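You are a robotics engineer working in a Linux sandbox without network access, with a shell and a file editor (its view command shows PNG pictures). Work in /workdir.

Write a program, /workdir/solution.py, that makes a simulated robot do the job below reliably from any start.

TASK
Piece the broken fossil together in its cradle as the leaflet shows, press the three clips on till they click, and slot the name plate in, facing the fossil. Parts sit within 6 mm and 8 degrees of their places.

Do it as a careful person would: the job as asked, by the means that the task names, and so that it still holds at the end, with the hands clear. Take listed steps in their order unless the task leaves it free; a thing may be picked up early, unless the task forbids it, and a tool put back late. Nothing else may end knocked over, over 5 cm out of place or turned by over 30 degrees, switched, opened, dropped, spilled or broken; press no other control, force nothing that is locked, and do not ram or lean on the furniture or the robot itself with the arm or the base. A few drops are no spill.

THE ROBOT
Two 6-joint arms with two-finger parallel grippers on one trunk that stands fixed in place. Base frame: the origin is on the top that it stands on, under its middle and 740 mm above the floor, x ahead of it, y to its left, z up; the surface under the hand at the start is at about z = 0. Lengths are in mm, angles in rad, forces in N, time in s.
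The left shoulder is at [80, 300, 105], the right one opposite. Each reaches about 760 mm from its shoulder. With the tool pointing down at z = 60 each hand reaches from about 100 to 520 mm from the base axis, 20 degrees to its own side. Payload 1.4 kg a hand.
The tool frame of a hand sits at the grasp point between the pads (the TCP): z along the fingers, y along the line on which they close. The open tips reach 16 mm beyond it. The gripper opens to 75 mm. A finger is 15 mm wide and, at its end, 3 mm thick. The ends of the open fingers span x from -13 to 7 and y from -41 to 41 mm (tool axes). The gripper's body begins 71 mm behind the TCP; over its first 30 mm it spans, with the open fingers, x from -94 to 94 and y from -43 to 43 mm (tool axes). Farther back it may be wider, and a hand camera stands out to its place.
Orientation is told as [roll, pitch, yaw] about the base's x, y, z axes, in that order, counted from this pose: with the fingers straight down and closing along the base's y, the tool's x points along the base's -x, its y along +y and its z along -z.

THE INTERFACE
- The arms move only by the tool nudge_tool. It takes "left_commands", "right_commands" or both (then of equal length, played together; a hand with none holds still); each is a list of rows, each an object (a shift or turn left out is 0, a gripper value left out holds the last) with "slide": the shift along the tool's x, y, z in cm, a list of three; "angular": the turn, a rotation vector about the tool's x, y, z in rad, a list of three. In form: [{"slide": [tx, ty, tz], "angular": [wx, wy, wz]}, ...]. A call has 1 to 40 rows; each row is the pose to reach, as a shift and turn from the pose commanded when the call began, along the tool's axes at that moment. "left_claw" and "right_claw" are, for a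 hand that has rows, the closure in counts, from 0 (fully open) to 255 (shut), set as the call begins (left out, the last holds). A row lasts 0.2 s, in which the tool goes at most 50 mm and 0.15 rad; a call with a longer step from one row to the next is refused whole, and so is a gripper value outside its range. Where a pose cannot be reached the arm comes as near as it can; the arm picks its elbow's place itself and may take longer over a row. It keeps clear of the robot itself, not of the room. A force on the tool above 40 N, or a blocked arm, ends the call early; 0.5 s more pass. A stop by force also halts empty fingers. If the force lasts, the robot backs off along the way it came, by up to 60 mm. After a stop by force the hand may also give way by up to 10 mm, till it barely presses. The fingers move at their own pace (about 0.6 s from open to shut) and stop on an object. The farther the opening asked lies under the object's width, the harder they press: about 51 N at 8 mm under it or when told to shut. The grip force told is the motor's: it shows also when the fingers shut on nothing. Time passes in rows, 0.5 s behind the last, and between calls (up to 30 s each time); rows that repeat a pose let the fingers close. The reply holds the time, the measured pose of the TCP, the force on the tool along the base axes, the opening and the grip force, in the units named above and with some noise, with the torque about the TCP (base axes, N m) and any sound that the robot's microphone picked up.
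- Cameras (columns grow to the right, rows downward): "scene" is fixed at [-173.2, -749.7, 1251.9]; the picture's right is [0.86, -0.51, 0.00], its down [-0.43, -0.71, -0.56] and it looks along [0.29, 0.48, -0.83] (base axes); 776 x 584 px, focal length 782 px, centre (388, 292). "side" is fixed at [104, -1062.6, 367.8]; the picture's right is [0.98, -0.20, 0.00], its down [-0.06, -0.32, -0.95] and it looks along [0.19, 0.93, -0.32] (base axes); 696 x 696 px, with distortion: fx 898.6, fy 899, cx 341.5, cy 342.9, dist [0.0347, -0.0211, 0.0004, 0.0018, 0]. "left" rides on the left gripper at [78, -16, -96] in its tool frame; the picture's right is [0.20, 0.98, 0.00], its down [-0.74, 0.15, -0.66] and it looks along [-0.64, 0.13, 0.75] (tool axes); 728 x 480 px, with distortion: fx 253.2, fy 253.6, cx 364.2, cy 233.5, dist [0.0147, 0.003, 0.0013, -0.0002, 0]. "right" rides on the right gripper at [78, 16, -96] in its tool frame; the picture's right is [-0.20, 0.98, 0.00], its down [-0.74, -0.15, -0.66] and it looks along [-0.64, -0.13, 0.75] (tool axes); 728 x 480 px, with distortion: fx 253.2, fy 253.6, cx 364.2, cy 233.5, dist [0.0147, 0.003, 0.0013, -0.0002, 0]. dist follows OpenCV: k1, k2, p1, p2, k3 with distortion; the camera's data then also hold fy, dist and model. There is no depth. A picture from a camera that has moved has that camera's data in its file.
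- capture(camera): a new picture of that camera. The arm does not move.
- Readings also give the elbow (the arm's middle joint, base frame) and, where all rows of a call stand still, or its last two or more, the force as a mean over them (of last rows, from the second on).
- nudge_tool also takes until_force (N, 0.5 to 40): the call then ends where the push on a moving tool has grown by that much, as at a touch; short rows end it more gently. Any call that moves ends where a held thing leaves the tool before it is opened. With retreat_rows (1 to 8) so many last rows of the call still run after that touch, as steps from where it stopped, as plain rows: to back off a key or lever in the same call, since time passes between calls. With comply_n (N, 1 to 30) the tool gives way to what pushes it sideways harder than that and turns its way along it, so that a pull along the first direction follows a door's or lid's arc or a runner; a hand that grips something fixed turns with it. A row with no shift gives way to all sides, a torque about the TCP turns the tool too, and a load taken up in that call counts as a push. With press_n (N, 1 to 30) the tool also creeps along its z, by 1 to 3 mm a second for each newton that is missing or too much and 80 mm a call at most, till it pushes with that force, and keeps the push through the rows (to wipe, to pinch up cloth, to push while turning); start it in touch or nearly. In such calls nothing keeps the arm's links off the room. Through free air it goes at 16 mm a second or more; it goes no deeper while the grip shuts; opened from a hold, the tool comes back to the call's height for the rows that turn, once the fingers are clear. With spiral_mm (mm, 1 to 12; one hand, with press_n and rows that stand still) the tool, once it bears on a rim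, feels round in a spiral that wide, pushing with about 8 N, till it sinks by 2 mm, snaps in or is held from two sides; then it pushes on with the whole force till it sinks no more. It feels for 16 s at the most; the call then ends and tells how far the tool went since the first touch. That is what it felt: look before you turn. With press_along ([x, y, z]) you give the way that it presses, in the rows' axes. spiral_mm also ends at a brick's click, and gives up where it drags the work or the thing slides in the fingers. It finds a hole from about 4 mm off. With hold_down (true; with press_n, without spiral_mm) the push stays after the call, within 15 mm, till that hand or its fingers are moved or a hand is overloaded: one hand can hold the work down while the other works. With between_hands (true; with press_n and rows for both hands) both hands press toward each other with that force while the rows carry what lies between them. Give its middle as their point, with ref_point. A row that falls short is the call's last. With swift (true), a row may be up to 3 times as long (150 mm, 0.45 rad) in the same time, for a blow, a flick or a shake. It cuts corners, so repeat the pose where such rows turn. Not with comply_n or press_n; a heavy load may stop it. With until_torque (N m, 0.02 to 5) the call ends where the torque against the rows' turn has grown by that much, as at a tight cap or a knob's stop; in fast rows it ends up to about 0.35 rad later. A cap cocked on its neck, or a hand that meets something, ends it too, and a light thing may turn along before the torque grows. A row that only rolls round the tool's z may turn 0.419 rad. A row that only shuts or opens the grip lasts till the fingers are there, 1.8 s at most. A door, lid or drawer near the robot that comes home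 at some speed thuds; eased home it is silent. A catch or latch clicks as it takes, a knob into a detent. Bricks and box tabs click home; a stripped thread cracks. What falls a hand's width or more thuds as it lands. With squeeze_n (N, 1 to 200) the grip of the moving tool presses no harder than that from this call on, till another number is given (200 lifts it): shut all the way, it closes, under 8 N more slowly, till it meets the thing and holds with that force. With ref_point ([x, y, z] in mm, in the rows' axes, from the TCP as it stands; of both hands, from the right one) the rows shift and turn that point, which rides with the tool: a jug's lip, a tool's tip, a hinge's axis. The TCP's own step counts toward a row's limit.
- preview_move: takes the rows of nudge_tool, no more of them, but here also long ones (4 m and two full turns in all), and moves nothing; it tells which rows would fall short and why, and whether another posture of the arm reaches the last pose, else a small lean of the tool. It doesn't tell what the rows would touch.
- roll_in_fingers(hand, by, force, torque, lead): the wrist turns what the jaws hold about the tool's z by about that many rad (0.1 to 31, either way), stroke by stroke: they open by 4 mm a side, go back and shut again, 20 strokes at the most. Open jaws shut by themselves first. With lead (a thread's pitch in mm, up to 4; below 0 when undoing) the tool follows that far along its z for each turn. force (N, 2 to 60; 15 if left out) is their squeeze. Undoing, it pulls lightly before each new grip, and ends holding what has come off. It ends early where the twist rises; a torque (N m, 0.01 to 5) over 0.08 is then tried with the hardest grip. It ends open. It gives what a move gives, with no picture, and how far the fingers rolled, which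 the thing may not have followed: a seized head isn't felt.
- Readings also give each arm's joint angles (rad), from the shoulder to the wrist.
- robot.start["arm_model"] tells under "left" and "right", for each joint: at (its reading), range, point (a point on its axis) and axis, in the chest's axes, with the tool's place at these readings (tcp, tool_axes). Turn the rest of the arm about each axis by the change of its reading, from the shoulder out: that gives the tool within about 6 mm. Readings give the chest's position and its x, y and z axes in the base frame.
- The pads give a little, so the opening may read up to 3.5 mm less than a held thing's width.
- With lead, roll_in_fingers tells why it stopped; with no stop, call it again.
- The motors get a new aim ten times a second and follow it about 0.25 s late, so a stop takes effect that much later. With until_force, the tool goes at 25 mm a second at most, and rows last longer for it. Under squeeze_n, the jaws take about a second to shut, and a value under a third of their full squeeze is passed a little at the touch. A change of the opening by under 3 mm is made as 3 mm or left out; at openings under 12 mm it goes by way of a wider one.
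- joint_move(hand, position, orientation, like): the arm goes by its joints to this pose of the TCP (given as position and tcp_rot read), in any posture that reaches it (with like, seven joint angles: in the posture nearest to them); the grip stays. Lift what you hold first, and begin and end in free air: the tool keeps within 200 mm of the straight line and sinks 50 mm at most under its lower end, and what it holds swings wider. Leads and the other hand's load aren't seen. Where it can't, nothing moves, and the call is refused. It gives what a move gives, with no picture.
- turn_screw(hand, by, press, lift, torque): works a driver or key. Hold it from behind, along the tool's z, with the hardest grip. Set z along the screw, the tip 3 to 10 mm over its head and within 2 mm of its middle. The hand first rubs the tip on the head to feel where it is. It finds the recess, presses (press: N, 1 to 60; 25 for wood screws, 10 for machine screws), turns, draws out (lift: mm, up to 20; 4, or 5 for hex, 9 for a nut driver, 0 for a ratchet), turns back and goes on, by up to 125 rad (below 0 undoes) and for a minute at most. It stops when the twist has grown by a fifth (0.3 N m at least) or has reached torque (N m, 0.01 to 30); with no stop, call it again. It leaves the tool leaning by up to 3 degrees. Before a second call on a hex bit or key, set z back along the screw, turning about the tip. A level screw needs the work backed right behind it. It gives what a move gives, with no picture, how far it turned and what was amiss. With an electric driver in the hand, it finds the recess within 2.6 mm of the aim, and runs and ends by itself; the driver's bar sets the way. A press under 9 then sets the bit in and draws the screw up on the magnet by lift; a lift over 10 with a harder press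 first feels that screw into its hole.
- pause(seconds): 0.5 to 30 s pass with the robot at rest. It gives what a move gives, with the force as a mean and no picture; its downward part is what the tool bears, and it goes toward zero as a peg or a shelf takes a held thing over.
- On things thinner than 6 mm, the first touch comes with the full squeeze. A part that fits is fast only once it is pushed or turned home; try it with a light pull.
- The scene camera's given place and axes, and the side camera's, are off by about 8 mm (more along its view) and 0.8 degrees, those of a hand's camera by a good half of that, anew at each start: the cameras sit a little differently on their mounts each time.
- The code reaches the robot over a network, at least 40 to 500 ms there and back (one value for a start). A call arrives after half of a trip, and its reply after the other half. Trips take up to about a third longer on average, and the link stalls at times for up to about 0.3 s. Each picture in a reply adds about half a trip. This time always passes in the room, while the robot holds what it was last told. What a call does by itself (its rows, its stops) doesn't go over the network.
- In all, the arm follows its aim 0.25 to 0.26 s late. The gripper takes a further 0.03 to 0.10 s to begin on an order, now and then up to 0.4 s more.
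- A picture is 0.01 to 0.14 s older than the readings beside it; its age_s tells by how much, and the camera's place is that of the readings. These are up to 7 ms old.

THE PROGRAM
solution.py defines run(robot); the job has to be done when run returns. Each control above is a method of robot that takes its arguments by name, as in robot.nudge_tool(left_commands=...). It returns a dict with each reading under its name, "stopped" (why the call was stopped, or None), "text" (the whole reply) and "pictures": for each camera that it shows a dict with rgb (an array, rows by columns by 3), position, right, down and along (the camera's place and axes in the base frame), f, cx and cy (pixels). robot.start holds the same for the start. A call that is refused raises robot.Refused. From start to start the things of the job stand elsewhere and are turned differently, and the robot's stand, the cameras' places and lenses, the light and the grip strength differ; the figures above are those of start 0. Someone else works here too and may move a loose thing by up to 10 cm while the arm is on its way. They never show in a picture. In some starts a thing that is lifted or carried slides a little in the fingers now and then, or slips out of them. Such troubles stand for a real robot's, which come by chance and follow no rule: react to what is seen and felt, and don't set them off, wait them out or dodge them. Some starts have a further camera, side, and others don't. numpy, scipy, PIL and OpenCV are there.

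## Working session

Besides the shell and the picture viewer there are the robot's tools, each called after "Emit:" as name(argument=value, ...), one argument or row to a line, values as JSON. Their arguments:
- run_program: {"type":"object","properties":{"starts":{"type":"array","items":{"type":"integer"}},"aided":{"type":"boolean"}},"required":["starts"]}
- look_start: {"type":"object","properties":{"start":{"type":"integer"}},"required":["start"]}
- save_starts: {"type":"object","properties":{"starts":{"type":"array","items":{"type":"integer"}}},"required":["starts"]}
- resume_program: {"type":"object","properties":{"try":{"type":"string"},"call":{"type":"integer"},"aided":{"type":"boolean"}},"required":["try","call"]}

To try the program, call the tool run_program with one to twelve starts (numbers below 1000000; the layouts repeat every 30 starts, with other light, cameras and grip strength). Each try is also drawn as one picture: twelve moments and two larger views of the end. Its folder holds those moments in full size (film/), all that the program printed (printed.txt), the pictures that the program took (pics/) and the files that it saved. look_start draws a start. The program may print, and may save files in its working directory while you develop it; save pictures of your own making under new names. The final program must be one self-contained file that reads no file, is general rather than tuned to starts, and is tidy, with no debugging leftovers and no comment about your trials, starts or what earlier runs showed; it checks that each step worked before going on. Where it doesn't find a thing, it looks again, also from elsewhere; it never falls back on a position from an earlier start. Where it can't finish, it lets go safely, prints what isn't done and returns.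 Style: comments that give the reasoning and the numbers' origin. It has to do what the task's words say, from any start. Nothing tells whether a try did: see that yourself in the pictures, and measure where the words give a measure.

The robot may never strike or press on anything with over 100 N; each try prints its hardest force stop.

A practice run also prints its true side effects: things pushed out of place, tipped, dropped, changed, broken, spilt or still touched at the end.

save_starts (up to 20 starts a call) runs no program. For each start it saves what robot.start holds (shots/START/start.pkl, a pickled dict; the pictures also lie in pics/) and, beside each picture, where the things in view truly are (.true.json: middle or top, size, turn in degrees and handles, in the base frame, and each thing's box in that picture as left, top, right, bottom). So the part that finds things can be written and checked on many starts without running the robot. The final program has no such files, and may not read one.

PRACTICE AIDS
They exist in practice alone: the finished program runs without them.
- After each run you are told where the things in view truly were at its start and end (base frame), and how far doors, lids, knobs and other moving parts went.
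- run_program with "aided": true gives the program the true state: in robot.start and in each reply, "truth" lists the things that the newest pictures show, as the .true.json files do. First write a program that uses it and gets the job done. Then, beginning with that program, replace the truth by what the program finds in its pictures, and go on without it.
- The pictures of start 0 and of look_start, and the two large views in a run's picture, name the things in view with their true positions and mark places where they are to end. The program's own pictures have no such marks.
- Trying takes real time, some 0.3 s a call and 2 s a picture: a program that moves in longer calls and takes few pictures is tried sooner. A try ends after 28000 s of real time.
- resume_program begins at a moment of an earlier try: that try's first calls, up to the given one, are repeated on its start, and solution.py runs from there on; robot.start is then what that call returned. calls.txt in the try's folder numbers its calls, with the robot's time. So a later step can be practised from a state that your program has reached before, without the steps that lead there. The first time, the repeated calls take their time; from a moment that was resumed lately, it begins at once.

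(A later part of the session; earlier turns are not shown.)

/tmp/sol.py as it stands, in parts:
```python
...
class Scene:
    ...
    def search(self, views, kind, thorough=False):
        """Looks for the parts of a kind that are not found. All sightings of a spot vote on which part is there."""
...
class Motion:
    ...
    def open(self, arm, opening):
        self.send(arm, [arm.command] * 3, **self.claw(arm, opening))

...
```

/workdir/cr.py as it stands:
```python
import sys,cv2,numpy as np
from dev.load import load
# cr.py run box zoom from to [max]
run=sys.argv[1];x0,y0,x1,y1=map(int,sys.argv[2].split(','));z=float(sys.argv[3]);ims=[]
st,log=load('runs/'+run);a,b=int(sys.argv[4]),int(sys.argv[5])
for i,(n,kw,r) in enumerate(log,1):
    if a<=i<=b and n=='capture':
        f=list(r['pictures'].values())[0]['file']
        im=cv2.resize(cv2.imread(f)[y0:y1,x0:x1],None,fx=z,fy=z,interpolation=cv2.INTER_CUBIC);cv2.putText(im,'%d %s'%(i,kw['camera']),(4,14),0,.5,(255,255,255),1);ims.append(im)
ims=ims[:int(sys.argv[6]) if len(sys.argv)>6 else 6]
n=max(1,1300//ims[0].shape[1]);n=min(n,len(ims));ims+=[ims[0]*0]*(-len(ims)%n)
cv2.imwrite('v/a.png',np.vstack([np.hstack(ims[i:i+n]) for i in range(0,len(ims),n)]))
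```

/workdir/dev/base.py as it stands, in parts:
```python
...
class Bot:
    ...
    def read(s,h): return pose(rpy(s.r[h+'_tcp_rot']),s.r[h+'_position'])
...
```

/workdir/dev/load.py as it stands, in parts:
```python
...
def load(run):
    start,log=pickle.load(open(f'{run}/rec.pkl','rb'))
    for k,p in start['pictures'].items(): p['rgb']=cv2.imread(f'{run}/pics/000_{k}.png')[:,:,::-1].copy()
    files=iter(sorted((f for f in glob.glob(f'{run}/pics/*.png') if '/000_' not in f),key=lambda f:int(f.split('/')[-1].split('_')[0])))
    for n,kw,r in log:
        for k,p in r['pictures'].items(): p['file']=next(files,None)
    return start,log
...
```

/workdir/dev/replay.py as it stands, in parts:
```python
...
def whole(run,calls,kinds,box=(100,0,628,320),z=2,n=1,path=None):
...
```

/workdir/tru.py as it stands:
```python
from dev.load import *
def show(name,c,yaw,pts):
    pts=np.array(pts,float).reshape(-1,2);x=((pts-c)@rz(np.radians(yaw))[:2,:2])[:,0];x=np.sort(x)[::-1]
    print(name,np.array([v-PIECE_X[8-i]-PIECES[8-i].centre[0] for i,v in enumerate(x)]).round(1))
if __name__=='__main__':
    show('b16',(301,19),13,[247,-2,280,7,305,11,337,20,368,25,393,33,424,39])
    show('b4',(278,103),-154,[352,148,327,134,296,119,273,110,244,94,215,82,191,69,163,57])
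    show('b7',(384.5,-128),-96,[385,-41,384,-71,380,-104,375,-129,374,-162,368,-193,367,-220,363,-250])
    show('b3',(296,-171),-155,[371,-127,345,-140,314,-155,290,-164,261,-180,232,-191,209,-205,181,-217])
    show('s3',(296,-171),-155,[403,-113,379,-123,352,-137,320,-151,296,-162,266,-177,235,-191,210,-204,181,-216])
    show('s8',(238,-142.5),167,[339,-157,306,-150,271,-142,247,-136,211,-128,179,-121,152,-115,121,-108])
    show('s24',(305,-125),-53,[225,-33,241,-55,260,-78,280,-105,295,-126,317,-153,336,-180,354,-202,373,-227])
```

```bash
cd /workdir && W=110 ./tr 016_start24 257 272 | grep -E " hop " ; W=110 ./tr 016_start24 620 648 | grep -E " hop "; OMP_NUM_THREADS=1 python - <<'EOF'
from dev.replay import *
whole('runs/016_start24',[251,257,260,616,620,623],['piece','clip','cradle'],box=(240,110,500,290),z=2.5,n=2) if 0 else whole('runs/016_start24',[251,257,260,616,620,623],['piece','clip','cradle'],box=(260,120,480,280),z=3,n=2)
EOF
```

```text
258     hop [0.3 0.3 -0.3][-0.0 0.2 3.6] F [1.0 -0.3 4.7]
259     hop [0.3 0.3 -0.4][0.5 0.9 3.7] F [0.3 0.6 5.1]
261     hop [0.2 0.2 0.1][0.1 0.1 4.0] F [0.3 0.2 4.7]
262     hop [0.3 0.2 0.3][-0.9 -0.3 4.1] F [0.8 -0.1 2.9]
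263     hop [0.4 0.2 0.2][0.3 1.0 4.1] F [0.1 0.3 3.6]
264     hop [0.4 0.2 0.3][-1.0 0.7 3.9] F [0.8 0.1 4.6]
266     hop [0.3 0.1 0.2][0.2 -1.1 5.3] F [1.5 0.3 4.6]
267     hop [0.3 0.1 -0.0][0.8 1.1 3.9] F [0.3 0.0 5.9]
268     hop [0.2 0.1 0.2][-2.0 0.1 3.9] F [1.3 0.9 4.5]
269     hop [-0.0 0.0 0.1][1.7 -1.8 5.3] F [1.1 1.3 7.3]
271     hop [0.2 0.3 0.2][-0.6 1.4 4.4] F [-0.3 -0.5 2.9]
272     hop [0.0 0.2 0.1][-0.3 -1.7 5.3] F [1.5 0.4 4.8]
621     hop [0.1 -0.1 -0.1][-0.5 -0.5 3.6] F [2.1 -2.6 2.2]
622     hop [0.1 -0.2 0.1][-0.3 0.1 3.5] F [-0.1 -0.6 1.7]
624     hop [0.1 -0.1 0.0][-0.4 0.3 4.2] F [0.3 -1.2 2.1]
625     hop [-0.0 -0.1 -0.1][-0.7 -0.7 4.3] F [0.6 -1.2 1.8]
626     hop [0.0 0.1 -0.0][-0.3 0.4 4.4] F [1.6 -1.8 1.7]
627     hop [0.0 -0.1 0.0][-0.5 0.1 4.1] F [0.6 -2.1 2.3]
629     hop [0.2 0.3 -0.0][-0.6 -1.0 4.4] F [2.7 -2.2 3.5]
630     hop [0.0 -0.3 -0.0][2.0 0.3 6.1] F [1.2 -1.0 2.8]
631     hop [-0.0 -0.2 0.0][-0.3 -0.1 4.3] F [1.0 -2.4 2.7]
632     hop [-0.0 0.4 0.1][-0.2 -0.4 4.2] F [0.5 -1.2 3.3]
634     hop [0.1 -0.1 0.1][-0.4 0.9 4.5] F [0.4 -1.9 2.6]
635     hop [0.1 0.2 0.0][-0.3 -1.0 4.4] F [1.6 -2.9 3.2]
636     hop [0.1 0.2 0.0][0.1 0.3 4.9] F [0.3 -0.5 1.7]
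637     hop [0.1 -0.3 0.0][-0.1 0.3 4.3] F [0.3 -1.0 2.2]
639     hop [0.1 0.2 -0.1][0.2 -1.4 5.1] F [1.6 -2.4 2.8]
640     hop [0.1 0.2 0.0][-0.0 0.6 4.5] F [1.2 -1.8 1.3]
641     hop [-0.0 -0.2 0.0][-0.3 -0.5 4.9] F [1.4 -0.5 1.9]
642     hop [-0.1 -0.6 -0.0][3.2 0.3 6.8] F [0.4 -1.5 3.0]
644     hop [-0.4 -0.5 0.2][-0.7 -0.2 7.4] F [0.7 -1.5 3.5]
645     hop [-0.4 -0.5 0.1][-0.9 -1.9 7.8] F [1.3 -1.1 3.3]
646     hop [-0.5 -0.5 -0.2][1.2 -0.1 9.2] F [1.5 -1.8 3.1]
647     hop [-0.4 -0.9 -0.1][-0.8 -0.3 7.7] F [1.8 -3.5 2.8]
```

View /workdir/v/a.png

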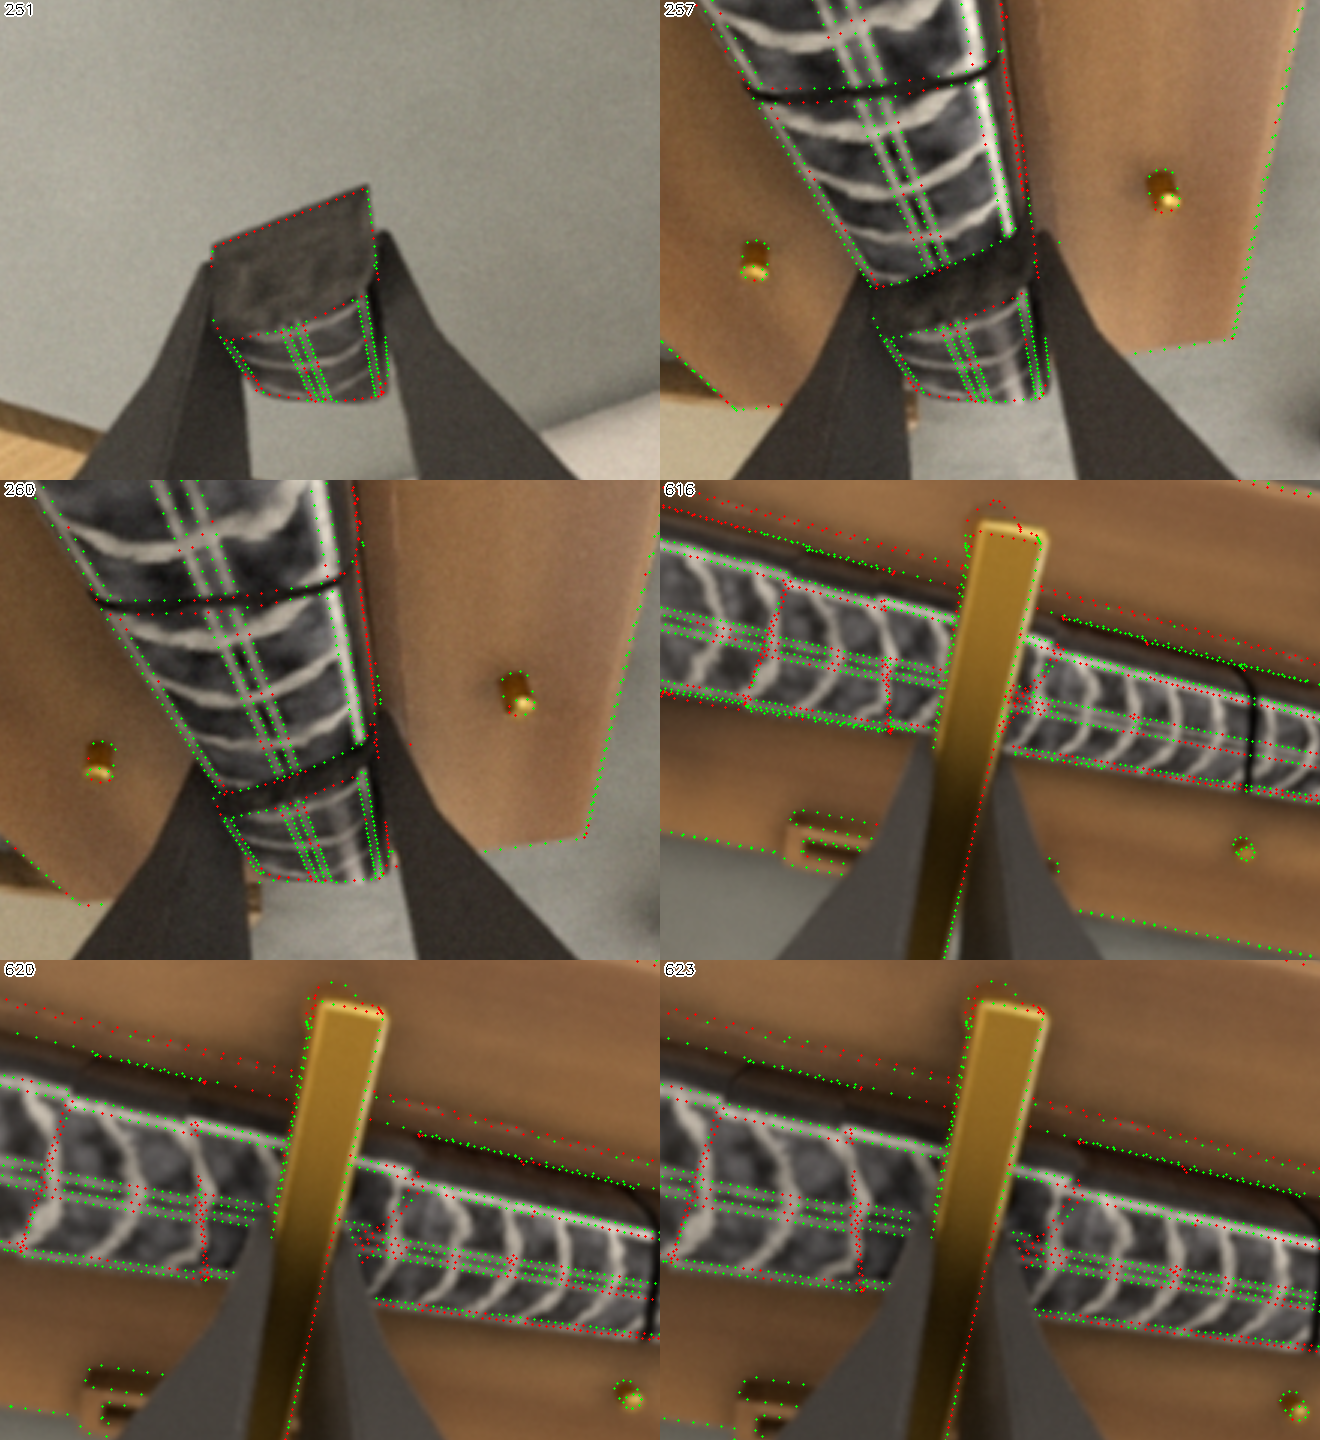

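```bash
cd /workdir && W=130 ./tr 016_start24 243 250 | grep -E "settle|TEXT"; for r in runs/015_start{3,24} runs/016_*; do echo $r; awk '/INSERT clip/{c=1;s=""} /INSERT (piece|name)/{c=0} c&&/ hop /{split($0,a,/[][]/); split(a[4],b," "); s=s" "b[3]} c&&/ press /{split($0,a,/[][]/); split(a[2],f," "); split(a[4],b," "); s=s" P"(-f[3])":"b[3]} c&&/(INSTALL|PRINT)/{print "   " substr(s,1,150); c=0}' $r/trace.txt; done
```

```text
246     settle miss [-1.5 -4.6 -6.4] [-9 9 10 -16 -3 -0]
248     settle miss [-1.7 0.3 -6.3] [-1 4 17 -13 -0 -2]
runs/015_start3
    4.9 3.0 P10:-1.2 P18:-3.8
    3.2 P10:-1.8 P18:-4.8
    0.8 P10:-2.6
runs/015_start24
    0.8 P10:0.5 P18:-0.9
    2.1 P10:-0.4
    2.4 P10:-1.0 P18:-3.1
runs/016_start11
    0.9 P10:-0.6 P18:-3.0
    1.2 P10:-1.0 P18:-2.7
    2.6 P10:-2.1
runs/016_start16
    0.9 P10:-0.6 P18:-2.6
    1.0 P10:-1.3
    0.0 P10:-1.0 P18:-2.6
runs/016_start24
    1.6 P10:-0.2
    3.6 3.5 4.2 4.3 4.4 4.1 4.4 6.1 4.3 4.2 4.5 4.4 4.9 4.3 5.1 4.5 4.9 6.8 7.4 7.8 9.2 7.7 9.6
    5.8 5.7 6.2 6.2 7.8 6.1 6.3 7.8 6.5 7.7 8.0 6.7 8.3 8.2 8.5 6.9 6.9 8.7 3.9 3.5 9.8 4.0 5.0
    7.0 7.1 4.9 4.8 4.9 5.0 11.0 11.0 10.8 10.9 14.5 14.8 14.7 14.8 9.5 9.6 9.8 9.7 9.4 9.4 9.2 9.4 9.4
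   
   
    1.4 P10:0.4 P18:-1.1
    0.7 P10:-1.4
runs/016_start27
    1.2 P10:-0.7
    1.6 P10:-0.7
    1.0 P10:-2.0
runs/016_start7
    1.3 P10:-0.8 P18:-2.8
    1.0 P10:-0.9
    4.9 4.4 1.0 P10:-1.8
runs/016_start8
    0.5 P10:-0.4 P18:-1.8
    8.7 2.2 P10:-0.7
    1.1 P10:-2.2
```

```bash
cd /workdir && for r in runs/016_*; do echo $r; grep -E "settle miss" $r/trace.txt | awk '{split($0,a,/[][]/); split(a[2],b," "); d=sqrt(b[1]^2+b[2]^2+b[3]^2); if (d>3.2) print $1, a[2], "|", a[4]}' | head -9; done; W=200 ./tr 016_start7 150 160; W=200 ./tr 016_start8 236 244
```

```text
runs/016_start11
357 -0.1 -1.4 4.7 | 0 -7 -3 -0 -2 2
537 -1.2 -0.1 6.6 | 1 -16 -5 11 3 1
runs/016_start16
runs/016_start24
47 1.4 2.7 -3.7 | 3 -11 35 -20 6 2
49 -0.5 1.8 -4.7 | 0 -2 20 -9 3 3
105 3.2 0.1 2.9 | -4 8 -26 13 -1 -1
107 -0.7 2.3 2.4 | 6 -4 -3 -1 -4 -0
114 -2.1 -0.3 -2.9 | 2 2 9 -3 3 -2
141 -0.7 1.8 -4.6 | 1 4 8 0 -2 1
233 1.4 0.5 -2.9 | 4 5 4 -6 -2 -4
246 -1.5 -4.6 -6.4 | -9 9 10 -16 -3 -0
248 -1.7 0.3 -6.3 | -1 4 17 -13 -0 -2
runs/016_start27
195 0.4 1.2 -3.2 | 2 1 11 -8 1 3
219 2.2 -0.4 -2.5 | -3 9 -2 -5 -7 -4
242 -0.7 0.1 -3.2 | -2 7 2 -0 1 -3
runs/016_start7
56 2.8 3.1 1.8 | 2 13 -29 14 -8 -3
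58 3.0 2.8 1.4 | -1 8 -20 6 -2 -1
65 -1.7 0.6 -2.7 | 3 2 8 -4 -1 1
114 -1.3 -0.2 -3.2 | -2 4 7 -7 -2 4
204 0.2 -0.7 -3.6 | -2 5 7 -7 -0 1
220 -0.4 -0.8 3.1 | -4 -2 -11 16 3 11
228 -0.4 1.0 -3.7 | 0 7 0 4 2 -2
251 -0.9 1.7 -3.9 | 1 -0 15 -5 0 3
253 -0.5 -1.0 3.4 | -2 2 -17 14 -1 -4
runs/016_start8
47 2.5 -2.2 -2.3 | 4 23 -29 14 -1 -1
124 -0.4 0.8 -3.1 | -0 3 6 -4 -2 3
164 1.0 1.8 3.2 | -0 2 -17 6 -2 2
150     settle miss [0.0 0.2 0.6] [0 -5 1 -0 0 -3]
151   grasp off [0.0 -0.3 0.1][0.1 0.3 -0.6] width 37.6 of 38.3
153     see piece 4  True 0.81 0.81 L687 [-0.5 0.6 0.1][-0.7 -0.3 0.2] inhand [-0.5 0.6 0.1][-0.7 -0.2 0.2]
153 STEP ('down', 'left', '3.5', '[0.16 0.01 -0.99]', '[-2.6 0.0 24.6]', '[152 154 0]', 'tilt 0', 'daring', 0)
153 SET_DOWN piece 4 from the wide end
155     see piece 4  True 0.81 0.81 L691 [-0.1 0.2 0.0][-0.1 -0.1 0.0] inhand [-0.1 0.2 0.0][-0.1 -0.1 0.0]
155     see piece 6  True 0.76 0.78 L351 [0.3 -0.7 0.0][0.9 0.3 0.6] 
156     settle miss [-1.5 0.8 -2.3] [-3 2 6 -5 -6 3]
157     see piece 4  True 0.77 0.77 L696 [-0.1 -0.2 -0.0][0.1 -0.0 -0.0] inhand [-0.1 -0.2 -0.0][0.1 -0.0 -0.0]
158 PRINT Trying again: the arm fell short.
158 STEP ('down', 'left', '3.2', '[0.16 0.01 -0.99]', '[-2.6 0.0 24.6]', '[152 154 0]', 'tilt 0', 'daring', 0)
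158 SET_DOWN piece 4 from the wide end
237   FOUND [126 130 11] up [-0.02 0.31 0.95] x [-0.44 -0.90 -0.02]
237   HOME piece 9 from the wide end False [14.6 13.0 76.4][281.6 -238.8 -26.0]
237 STEP ('down', 'right', '10.6', '[-0.06 -0.29 -0.96]', '[1.0 4.6 24.6]', '[174 88 9]', 'tilt 0', 'daring', 1)
237 PICK piece 9 from the wide end
240     see piece 9  True 0.58 L402 [0.1 -0.3 -1.7][0.1 1.2 1.2] 
241     settle miss [0.0 -0.4 1.3] [-0 -1 -4 6 0 0]
242     see piece 9  True 0.48 0.62 L502 [6.2 -2.2 -2.5][0.9 2.7 2.0] 
242 PRINT Trying again: out of reach.
242   HOME piece 9 from the wide end False [20.9 15.5 71.3][279.4 -237.1 -21.7]
242 STEP ('down', 'left', '4.7', '[0.43 0.00 -0.90]', '[-9.4 0.0 24.6]', '[174 88 9]', 'tilt 0', 'daring', 2)
242 PICK piece 9 from the wide end
```

```bash
cd /workdir && python - <<'EOF'
import re,glob,numpy as np
for r in sorted(glob.glob('runs/015_*')+glob.glob('runs/016_*')):
    L=open(r+'/trace.txt').read().split('\n');out=[];stage='';n=0
    for i,l in enumerate(L):
        if re.search(r'^\s*\d+ (PICK|INSERT|SET_DOWN|PASS_OVER)',l): stage=l.split()[1][:3];n=0
        if 'inhand' in l:
            n+=1
            b=re.findall(r'\[([-\d. ]+)\]',l);rot=np.array(b[2].split(),float);t=np.array(b[3].split(),float)
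            q=re.findall(r' (\d\.\d\d)',l.split(' L')[0])
            if np.linalg.norm(t)>2 or np.linalg.norm(rot)>3.5: out.append('%s:%s %s%d %s r%.0f t%.1f'%(l.split()[0],l.split()[2][:2],stage,n,'>'.join(x[1:] for x in q),np.linalg.norm(rot),np.linalg.norm(t)))
    print(r[5:],' | '.join(out)[:900])
EOF
```

```text
015_start16 241:pi INS3 .48>.66 r14 t3.5 | 290:pi INS6 .64>.79 r7 t1.2 | 295:pi INS7 .67>.81 r6 t1.3
015_start24 48:pi INS2 .44>.51 r17 t5.3 | 383:pi INS2 .56>.64 r8 t1.4 | 385:pi INS3 .64>.74 r5 t1.9 | 523:na INS2 .33>.61 r4 t5.4 | 527:na INS4 .42>.57 r2 t2.7
015_start3 226:pi PIC1 .71>.72 r5 t1.8 | 312:pi PIC1 .67>.69 r5 t3.5 | 321:pi INS4 .66>.75 r5 t2.6 | 333:pi PIC1 .70>.70 r6 t3.0
015_start7 
015_start8 55:pi INS5 .68>.80 r4 t1.5
016_start11 306:pi PIC1 .33>.68 r8 t4.5 | 333:pi PIC1 .52>.74 r3 t5.8 | 362:cl PIC1 .76>.77 r8 t2.9 | 369:cl PAS3 .66>.83 r7 t3.7 | 466:na INS3 .35>.55 r3 t3.1 | 500:na INS2 .36>.51 r3 t3.4 | 505:na INS4 .50>.61 r1 t2.7 | 515:na INS6 .52>.54 r1 t3.1 | 525:na INS8 .41>.54 r4 t8.0 | 530:na INS9 .29>.54 r3 t3.6 | 534:na INS1 .25>.42 r8 t8.4 | 536:na INS2 .41>.43 r0 t2.6 | 541:na SET1 .29>.69 r7 t18.6
016_start16 210:pi PIC1 .81>.81 r4 t0.4 | 367:na INS3 .41>.69 r4 t5.2 | 378:na INS6 .54>.55 r0 t2.3
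016_start24 405:pi INS3 .51>.66 r7 t4.1 | 441:pi INS2 .51>.60 r9 t4.4 | 450:pi INS3 .43>.59 r8 t2.7 | 475:pi INS3 .44>.53 r6 t1.6 | 482:pi INS3 .23>.49 r14 t4.7 | 492:pi SET1 .25>.62 r13 t3.5 | 494:pi SET2 .53>.62 r6 t2.4 | 515:pi INS3 .57>.66 r4 t0.2 | 608:cl PAS3 .76>.86 r4 t1.9 | 643:cl INS8 .56>.65 r1 t2.7 | 679:cl INS8 .64>.75 r5 t2.1 | 684:cl INS9 .62>.76 r1 t3.7 | 688:cl INS1 .61>.71 r2 t5.0 | 695:cl INS4 .64>.72 r2 t3.7 | 705:cl INS6 .58>.73 r2 t2.3 | 710:cl INS7 .59>.71 r2 t2.6 | 726:cl SET2 .63>.73 r7 t6.2 | 754:cl SET1 .62>.69 r2 t3.5 | 756:cl SET2 .53>.62 r0 t3.2 | 831:na INS2 .37>.50 r3 t7.3 | 833:na INS3 .64>.66 r0 t2.2 | 836:na INS4 .46>.54 r1 t5.5 | 846:na INS6 .53>.58 r1 t2.5 | 851:na INS7 .38>.51 r3 t3.8 | 861:na INS9 .37>.53 r2 t2.4
016_start27 271:pi PIC1 .43>.66 r5 t5.5 | 276:pi INS2 .58>.68 r4 t2.3 | 423:na INS2 .47>.71 r6 t4.9 | 425:na INS3 .59>.72 r3 t2.3 | 438:na INS6 .44>.57 r2 t2.9 | 441:na INS7 .56>.65 r4 t6.1
016_start7 318:pi INS3 .53>.73 r6 t3.4 | 428:na INS2 .40>.54 r4 t3.9 | 433:na INS4 .46>.64 r1 t3.3 | 435:na INS5 .52>.54 r0 t2.7
016_start8 301:pi PIC1 .77>.77 r4 t0.6 | 331:pi PIC1 .47>.75 r2 t9.6 | 370:pi INS3 .68>.78 r8 t1.7 | 414:cl PIC1 .80>.82 r6 t1.4 | 419:cl PAS2 .29>.82 r8 t1.3 | 484:na PIC1 .58>.58 r4 t2.5 | 487:na INS1 .32>.46 r2 t7.9 | 489:na INS2 .61>.60 r1 t2.3 | 491:na INS3 .58>.61 r1 t2.0 | 494:na INS4 .37>.59 r3 t3.1 | 496:na INS5 .55>.68 r3 t4.2 | 505:na INS7 .59>.71 r3 t2.1 | 508:na INS8 .40>.54 r3 t2.8
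```

```bash
cd /workdir && for s in 16 7 11 24; do echo $s; awk '/INSERT name/{c=1} c&&/ press /' runs/016_start$s/trace.txt | cut -c1-100; done; W=170 ./tr 016_start11 232 241 | grep -v "settle miss";  W=170 ./tr 016_start11 276 300 | grep -v "settle miss" | cut -c1-150
```

```text
16
379     press [2.9 0.7 -2.0] miss [1.7 0.2 -0.9] [-0.0 -0.2 0.3] F [-2.4 -0.2 0.3] spare 0.50
380     press [-2.9 -0.7 -2.0] miss [-3.4 0.0 -1.3] [-0.1 0.6 -0.5] F [2.0 2.2 2.1] spare 0.38
381     press [-0.0 -0.0 -3.0] miss [-0.5 0.4 -1.3] [0.1 0.2 -0.2] F [-0.4 -0.4 1.4] spare 0.44
7
443     press [-0.5 -3.0 -2.0] miss [0.7 -0.8 1.2] [-0.3 0.0 0.2] F [-0.9 1.6 1.4] spare 0.08
444     press [0.5 3.0 -2.0] miss [1.6 4.8 2.2] [-0.5 0.9 0.1] F [3.6 -1.6 3.7] spare 0.08
445     press [-0.0 -0.0 -3.0] miss [2.1 1.3 1.6] [-0.5 0.6 0.3] F [4.1 1.9 4.0] spare 0.08
11
574     press [2.6 1.5 -2.0] miss [1.6 1.0 0.2] [0.2 -0.2 -0.3] F [-2.5 -1.4 1.3] spare 0.40
575     press [-2.6 -1.5 -2.0] miss [-3.1 -1.3 0.5] [0.0 0.7 0.1] F [0.8 4.1 -0.9] spare 0.37
576     press [-0.0 -0.0 -3.0] miss [-0.8 -0.7 0.1] [0.1 0.3 -0.1] F [1.0 -0.4 1.6] spare 0.38
24
864     press [1.9 -2.3 -2.0] miss [1.4 -5.0 1.6] [0.2 -1.1 0.3] F [-2.9 -1.0 1.4] spare 0.14
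865     press [-1.9 2.3 -2.0] miss [-6.7 4.1 2.7] [0.5 1.5 -0.3] F [-5.6 -3.0 0.8] spare 0.11
866     press [-0.0 -0.0 -3.0] miss [-4.9 2.7 2.2] [0.3 0.9 -0.2] F [1.6 2.0 3.5] spare 0.13
232     see piece 8  True 0.67 0.68 L614 [-0.0 0.4 -0.1][-0.2 -0.0 0.0] inhand [-0.0 0.4 -0.1][-0.2 -0.0 0.0]
232     see piece 7  True 0.67 0.73 L370 [-0.3 0.2 -0.3][0.2 -0.1 -0.2] 
232   OFFSET [-0.0 0.1 -0.3][1.4 0.1 1.2]
232   ENTERED piece 1
233     slide [2.1 -0.3 1.4]
234     slide [2.1 -0.2 1.3]
234     laid [0.1 0.1 -0.2][2.1 -0.2 1.3]
238     see piece 8  True 0.73 0.71 L556 [-1.3 1.1 -0.2][-0.6 -0.3 -0.2] 
238   HOME piece 8 from the wide end True [-1.2 1.3 -0.4][1.4 -0.5 1.4]
238 ==== INSTALL piece 9 from the wide end t=425
238   HOME piece 9 from the wide end False [1.1 -1.1 157.0][322.3 125.8 -26.1]
238 STEP ('down', 'right', '7.7', '[-0.43 0.00 -0.90]', '[4.5 0.0 24.6]', '[284 198 9]', 'tilt 0', 'daring', 0)
238 PICK piece 9 from the wide end
240     see piece 9  True 0.68 L537 [1.4 -0.5 -0.3][0.4 0.7 0.0] 
240 PRINT Trying again: no room for the fingers at the piece 9 from the wide end.
240   HOME piece 9 from the wide end False [2.2 0.7 156.7][321.0 125.7 -26.1]
240 STEP ('down', 'left', '9.4', '[0.00 0.00 -1.00]', '[0.0 0.0 23.5]', '[394 220 9]', 'tilt 0', 'daring', 0)
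240 PICK piece 9 from the wide end
276     slide [1.9 0.0 1.3]
277     slide [1.8 -0.2 0.4]
277     laid [0.2 0.1 -0.0][1.8 -0.2 0.4]
281     see piece 9  True 0.79 0.75 L486 [1.6 2.2 0.5][-1.7 0.5 -0.5] 
281   HOME piece 9 from the wide end True [1.9 2.3 0.5][1.3 0.6 0.6]
281 ==== INSTALL clip 1 t=514
281 ==== INSPECT 9
284     see piece 1  True 0.70 0.70 L532 [-0.2 -0.1 0.1][0.1 0.1 0.3] 
284     see piece 2  True 0.70 0.77 L373 [1.3 8.4 2.2][-1.6 1.4 -1.7] 
284     see piece 3  True 0.56 0.48 L597 [-0.8 -0.3 -0.1][-0.0 -0.1 0.4] 
286     see piece 4  True 0.69 0.66 L380 [-0.3 -0.0 0.0][0.4 -0.1 -0.0] 
286     see piece 5  True 0.75 0.78 L525 [-1.6 0.2 -0.1][0.4 -0.3 -0.4] 
286     see piece 6  True 0.72 0.80 L382 [-3.4 -0.5 0.6][-0.0 -1.5 -0.3] 
288     see piece 7  True 0.56 0.52 L375 [0.3 -0.1 0.2][3.9 -0.6 -3.4] 
288     see piece 8  True 0.51 0.64 L338 [4.6 -2.5 0.4][1.7 1.4 -1.5] 
288     see piece 9  True 0.72 0.76 L424 [0.3 0.1 0.0][-1.1 -0.4 1.4] 
288   HOME piece 1 from the wide end True [0.5 0.2 0.1][1.0 0.8 1.5]
288   HOME piece 2 from the wide end False [0.9 9.1 2.4][-0.3 0.3 -0.5]
288   HOME piece 3 from the wide end True [-0.8 0.2 0.2][2.5 -0.3 0.5]
288   HOME piece 4 from the wide end True [-0.6 0.5 0.1][1.9 -1.0 1.5]
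288   HOME piece 5 from the wide end True [-0.9 1.4 -0.6][2.8 0.3 0.2]
288   HOME piece 6 from the wide end True [-2.9 -0.7 0.6][1.9 -0.7 0.5]
288   HOME piece 7 from the wide end False [2.4 3.1 -0.1][7.5 0.3 0.6]
288   HOME piece 8 from the wide end True [3.5 -0.4 0.1][2.4 1.3 0.0]
288   HOME piece 9 from the wide end True [2.1 2.4 0.5][0.4 0.3 1.7]
288 ==== INSTALL piece 2 from the wide end t=526
288   HOME piece 2 from the wide end False [0.9 9.1 2.4][-0.3 0.3 -0.5]
288 STEP ('home', 'left', '0.8', '[0.00 0.00 -1.00]', '[2.5 0.0 23.5]', '[366 -5 26]', 'tilt 0', 'daring', 0)
288 PICK piece 2 from the wide end
291     see piece 2  True 0.55 L359 [-0.3 -1.3 -1.4][3.8 -1.2 -1.8] 
293     see piece 2  True 0.60 0.61 L353 [-0.6 0.2 -0.2][0.4 0.1 0.7] 
296 PRINT Trying again: the fingers do not close on the piece 2 from the wide end's width.
296   HOME piece 2 from the wide end False [-0.0 7.9 0.8][3.1 -0.7 -2.6]
296 STEP ('home', 'left', '0.9', '[0.15 0.00 -0.99]', '[0.1 0.0 24.3]', '[366 -5 26]', 'tilt 0', 'daring', 0)
296 PICK piece 2 from the wide end
297 PRINT Trying again: stopped in row 3 (left hand): the held thing left the tool; the commanded pose is now the measured one.
297   HOME piece 2 from the wide end False [-0.0 7.9 0.8][3.1 -0.7 -2.6]
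297 STEP ('home', 'left', '0.9', '[0.15 0.00 -0.99]', '[0.1 0.0 24.3]', '[366 -5 26]', 'tilt 0', 'daring', 0)
297 PICK piece 2 from the wide end
300     see piece 2  True 0.61 L358 [-0.2 0.6 -0.6][1.2 -0.4 0.4] 
```

```bash
cd /workdir && python - <<'EOF'
from tru import *
show('8 ',(238,-142.5),167.3,[357,-161,328,-154,298,-149,265,-142,241,-135,208,-128,177,-121,150,-114,119,-108])
show('16',(301,19),13.2,[186,-17,214,-10,244,-3,277,5,303,11,336,18,367,25,394,32,423,39])
show('24',(305,-125),-53,[227,-34,244,-58,265,-83,286,-110,299,-132,321,-157,338,-183,356,-204,374,-228])
show('7 ',(415,-133),-99.4,[426,-15,422,-43,418,-72,412,-105,407,-132,403,-166,396,-196,393,-223,387,-254])
show('11',(288,-50),30,[189,-117,213,-104,238,-88,268,-70,292,-57,321,-40,349,-25,372,-11,399,6])
show('27',(338,-185),-90,[330,-66,330,-94,330,-124,331,-158,329,-185,330,-219,329,-251,331,-278,330,-309])
EOF
for s in 8 16 24 7 11 27; do echo -n "$s laid: "; grep " laid " runs/016_start$s/trace.txt | awk '{split($0,a,/[][]/); split(a[4],b," "); printf "%s ", b[1]}'; echo; done; W=150 ./tr 016_start7 300 320 | grep -v "settle miss"; grep -n "cradle" runs/016_start7/trace.txt | awk '{split($0,a,/[][]/); split(a[4],b," "); if (b[1]^2+b[2]^2>64) print}' | head
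```

```text
8  [1.  0.9 0.9 1.2 1.6 3.1 3.8 3.6 0.9]
16 [0.6 2.3 2.3 2.6 3.  2.8 3.2 2.6 0.8]
24 [1.1 2.6 2.8 3.9 4.9 5.9 6.1 3.7 1.4]
7  [1.2 1.2 1.9 3.3 3.2 2.2 3.1 4.  2.8]
11 [1.4 1.  2.  2.3 2.9 2.  1.4 2.  1.8]
27 [1.3 1.8 2.6 2.8 2.9 2.3 2.7 2.9 2. ]
8 laid: -1.7 2.2 1.9 3.2 2.6 2.1 2.0 2.3 0.8 2.5 0.2 3.9 
16 laid: 0.7 2.9 2.1 2.9 3.8 2.0 2.7 3.3 1.3 
24 laid: 1.4 1.3 1.5 2.7 2.5 3.5 2.1 2.2 1.7 3.2 1.1 
7 laid: 0.9 2.4 1.3 1.7 2.9 2.8 1.8 2.9 0.9 
11 laid: 0.4 2.1 3.7 2.0 3.1 2.5 2.0 2.1 1.8 -0.5 2.0 
27 laid: -0.5 1.7 2.5 1.3 2.9 2.6 4.3 3.2 2.2 2.6 
300     see piece 9  True 0.76 0.73 L509 [-0.1 -0.1 0.0][-0.2 -0.1 0.3] 
302   grasp off [-0.5 -0.1 -0.1][-0.2 1.3 0.2] width 23.6 of 23.8
304     see piece 9  True 0.71 0.72 L478 [-1.0 0.1 1.2][0.0 -0.2 0.1] inhand [-1.0 0.1 1.2][0.0 -0.2 0.1]
304 STEP ('home', 'left', '0.4', '[0.30 0.01 -0.95]', '[-7.2 -0.1 24.4]', '[427 -13 26]', 'tilt 0', 'daring', 0)
304 INSERT piece 9 from the wide end
307     see piece 9  True 0.61 0.65 L425 [-0.1 -0.0 0.0][0.0 -0.0 0.1] inhand [-0.1 -0.0 0.0][0.0 -0.0 0.0]
307     see piece 8  True 0.78 0.81 L122 [0.5 0.3 -0.1][-0.5 0.3 -0.2] 
307   OFFSET [0.0 -0.3 -0.0][3.7 -0.6 48.8]
309     see piece 9  True 0.69 0.70 L461 [0.1 0.4 0.0][-0.2 0.0 -0.1] inhand [0.1 0.4 0.0][-0.2 0.0 -0.1]
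309     see piece 8  None 0.00 L2  
309   OFFSET [-0.4 0.4 -0.2][2.7 -3.2 23.1]
311     see piece 9  True 0.67 0.67 L457 [0.0 0.4 0.1][-0.2 0.0 -0.1] inhand [0.0 0.4 0.1][-0.2 0.0 -0.1]
311     see piece 8  None 0.00 L2  
311   OFFSET [0.3 -0.6 -0.1][2.5 -2.7 22.4]
311 PRINT Trying again: something is in the piece 9 from the wide end's way.
311 STEP ('home', 'left', '2.4', '[0.31 0.01 -0.95]', '[-7.1 -0.1 24.5]', '[427 -13 26]', 'tilt 0', 'daring', 0)
311 INSERT piece 9 from the wide end
314     see piece 9  True 0.66 0.66 L409 [-0.0 -0.5 -0.0][0.2 -0.0 0.1] inhand [-0.0 -0.5 -0.0][0.2 -0.0 0.1]
314     see piece 8  True 0.80 0.82 L89 [0.1 0.1 0.0][-0.5 0.0 -0.0] 
314   OFFSET [0.1 -0.2 -0.3][1.6 -0.3 42.2]
316     see piece 9  True 0.69 0.69 L463 [0.0 0.0 -0.0][-0.1 0.0 -0.0] inhand [0.0 0.0 -0.0][-0.0 0.0 -0.0]
316     see piece 8  None 0.00 L28  
316   OFFSET [-0.1 0.8 0.0][-0.4 1.8 20.0]
318     see piece 9  True 0.53 0.73 L457 [-1.0 5.4 0.6][-3.4 -0.3 -0.5] inhand [-1.0 5.4 0.6][-3.4 -0.3 -0.5]
318     see piece 8  True 0.61 0.68 L147 [0.3 0.0 -0.1][0.1 0.0 0.2] 
318   OFFSET [-0.8 5.6 0.6][-2.5 0.0 5.4]
319     hop [-0.2 0.6 -0.1][-1.5 -0.3 1.2] F [2.4 -1.6 3.6]
320     see piece 9  True 0.62 0.62 L386 [-0.0 -0.1 0.0][-0.1 -0.0 0.3] inhand [-0.0 -0.1 0.0][-0.1 -0.0 0.3]
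320     see piece 8  True 0.63 0.72 L168 [3.2 1.6 0.8][-1.1 0.8 -1.0] 
320   OFFSET [-0.3 0.4 0.0][-0.1 -0.6 1.3]
320   ENTERED piece 1
```

```bash
cd /workdir && grep -E "^ *[0-9]+ +cradle|cradle (False|None)|FIND" runs/016_start7/trace.txt | head; grep -E "STEP \('home'" runs/016_start7/trace.txt | awk '{split($0,a,/[][]/); printf "%s:[%s] ", $1, a[6]}' | cut -c1-700; echo; grep "see cradle" runs/016_start7/trace.txt | head -8 | cut -c1-110;  W=150 ./tr 016_start7 36 50 | grep -v -E "piece [0-9] from|clip [0-9] \[" | head -20
```

```text
 34    cradle [384 -131 18] yaw -97 tilt 0
 55     see cradle False 0.18 0.24 L2004  
115     see cradle None 0.54 L282  
270 FIND piece 8 from the wide end
274     see cradle None 0.00 L0  
276     see cradle None 0.00 L0  
52:[361 -253 26] 61:[385 -257 26] 78:[390 -227 26] 86:[390 -226 26] 119:[395 -196 26] 128:[395 -196 26] 167:[401 -165 26] 176:[401 -164 26] 192:[406 -133 26] 200:[406 -133 26] 216:[412 -103 26] 225:[412 -103 26] 239:[417 -73 26] 247:[417 -73 26] 262:[422 -42 26] 272:[422 -42 26] 280:[422 -42 26] 294:[427 -13 26] 304:[427 -13 26] 311:[427 -13 26] 333:[390 -226 26] 341:[390 -226 26] 356:[406 -135 26] 365:[406 -135 26] 398:[422 -43 26] 415:[468 -145 26] 424:[468 -145 26] 

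 46     see cradle True 0.77 0.78 L2919 [-0.1 0.1 0.1][-0.4 -0.1 -0.7] 
 48     see cradle True 0.67 0.67 L1134 [-0.0 -0.1 0.1][-0.6 0.5 0.4] 
 55     see cradle False 0.18 0.24 L2004  
 64     see cradle True 0.68 0.68 L1187 [0.1 -0.2 -0.4][0.3 1.0 -0.3] 
 66     see cradle True 0.75 0.75 L1232 [-0.0 -0.1 0.0][-0.0 -0.6 -0.1] 
 68     see cradle True 0.82 0.82 L1287 [-0.0 -0.1 -0.0][0.2 0.2 -0.2] 
 71     see cradle True 0.83 0.84 L1225 [-0.0 -0.0 0.0][-0.4 -0.3 -0.1] 
 78     see cradle True 0.74 0.74 L1331 [-0.0 -0.0 -0.0][-0.3 -0.3 0.2] 
 37     see piece 9  True 0.69 0.76 L855 [0.3 0.1 -0.1][-0.9 0.5 0.1] 
 37     see piece 7  True 0.85 0.85 L190 [0.1 0.5 0.6][-1.2 -0.9 0.9] 
 37     see piece 3  None 0.77 L60  
 37     see piece 1  True 0.86 L547 [-0.2 -1.2 0.2][1.1 -0.9 0.1] 
 38     settle miss [-0.2 -0.4 -1.1] [1 4 -1 1 -3 3]
 39     see piece 1  True 0.84 0.84 L629 [-0.1 -0.4 -0.0][0.2 0.1 0.1] 
 40     settle miss [-0.5 0.1 0.1] [-2 -2 2 -0 3 0]
 41   grasp off [-0.2 0.0 0.1][0.5 -0.0 -0.1] width 46.7 of 47.1
 43     see piece 1  True 0.80 0.80 L714 [0.3 0.6 0.1][-0.2 0.3 0.1] inhand [0.3 0.6 0.1][-0.2 0.3 0.1]
 43 STEP ('down', 'left', '3.6', '[0.01 -0.00 -1.00]', '[1.1 -0.1 24.0]', '[262 22 0]', 'tilt 0', 'daring', 0)
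 46     see piece 1  True 0.80 0.81 L720 [-0.1 0.0 0.0][-0.0 0.0 -0.0] inhand [-0.1 0.0 0.0][-0.0 0.0 -0.0]
 46     see piece 6  True 0.85 0.85 L358 [0.7 -0.5 -0.2][0.2 0.6 0.5] 
 47     settle miss [0.1 -0.4 0.1] [-3 13 -18 19 6 9]
 48     see piece 1  True 0.79 0.79 L717 [0.1 0.1 0.0][-0.1 0.0 -0.0] inhand [0.1 0.1 0.0][-0.1 0.0 -0.0]
```

```bash
cd /workdir && python - <<'EOF'
from dev.load import load
import numpy as np
st,log=load('runs/016_start7')
for i in range(46,57):
    n,kw,r=log[i-1]
    if n!='capture': print(i,[k for k in kw if 'comm' in k],r['left_position'],r['left_contact_force'],r['right_position'],r['right_contact_force'],r['stopped'],r['text'].partition('heard')[2][:60])
EOF
python cr.py 016_start7 0,0,728,330 0.85 46 57 6
```

```text
47 ['left_commands'] [263.5, 26.2, 34.2] [0.7, -1.3, -1.5] [202.2, -344.6, 149.5] [0.2, 0.6, -0.8] None 
49 ['left_commands'] [263.6, 25.8, 26.9] [0.1, -1.1, 0.6] [202.2, -344.7, 149.5] [0.1, -0.4, 0.1] None 
50 ['left_commands'] [263.2, 25.6, 27.7] [-0.2, 1.4, -1.5] [202.2, -344.7, 149.5] [0.1, 0.4, -0.1] None 
51 ['left_commands'] [263.9, 24.5, 29.5] [0.9, -0.1, -0.7] [202.2, -344.7, 149.6] [0.9, -0.2, -1.0] None 
52 ['left_commands'] [265.9, 23.3, 90.1] [0.8, 0.4, -0.6] [202.2, -344.7, 149.6] [1.0, -0.3, 0.7] None 
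53 ['left_commands'] [201.1, 342.3, 153.4] [0.6, 0.4, 1.0] [202.3, -344.7, 149.6] [-0.9, 0.8, 0.3] None 
54 ['right_commands'] [201.1, 342.3, 153.4] [1.3, -0.3, 1.2] [260.3, 20.2, 89.9] [-4.4, -4.0, -2.1] None 
56 ['right_commands'] [201.0, 342.3, 153.3] [0.6, 0.3, 1.0] [263.8, 26.3, 47.3] [0.7, 1.2, 0.6] None 
```

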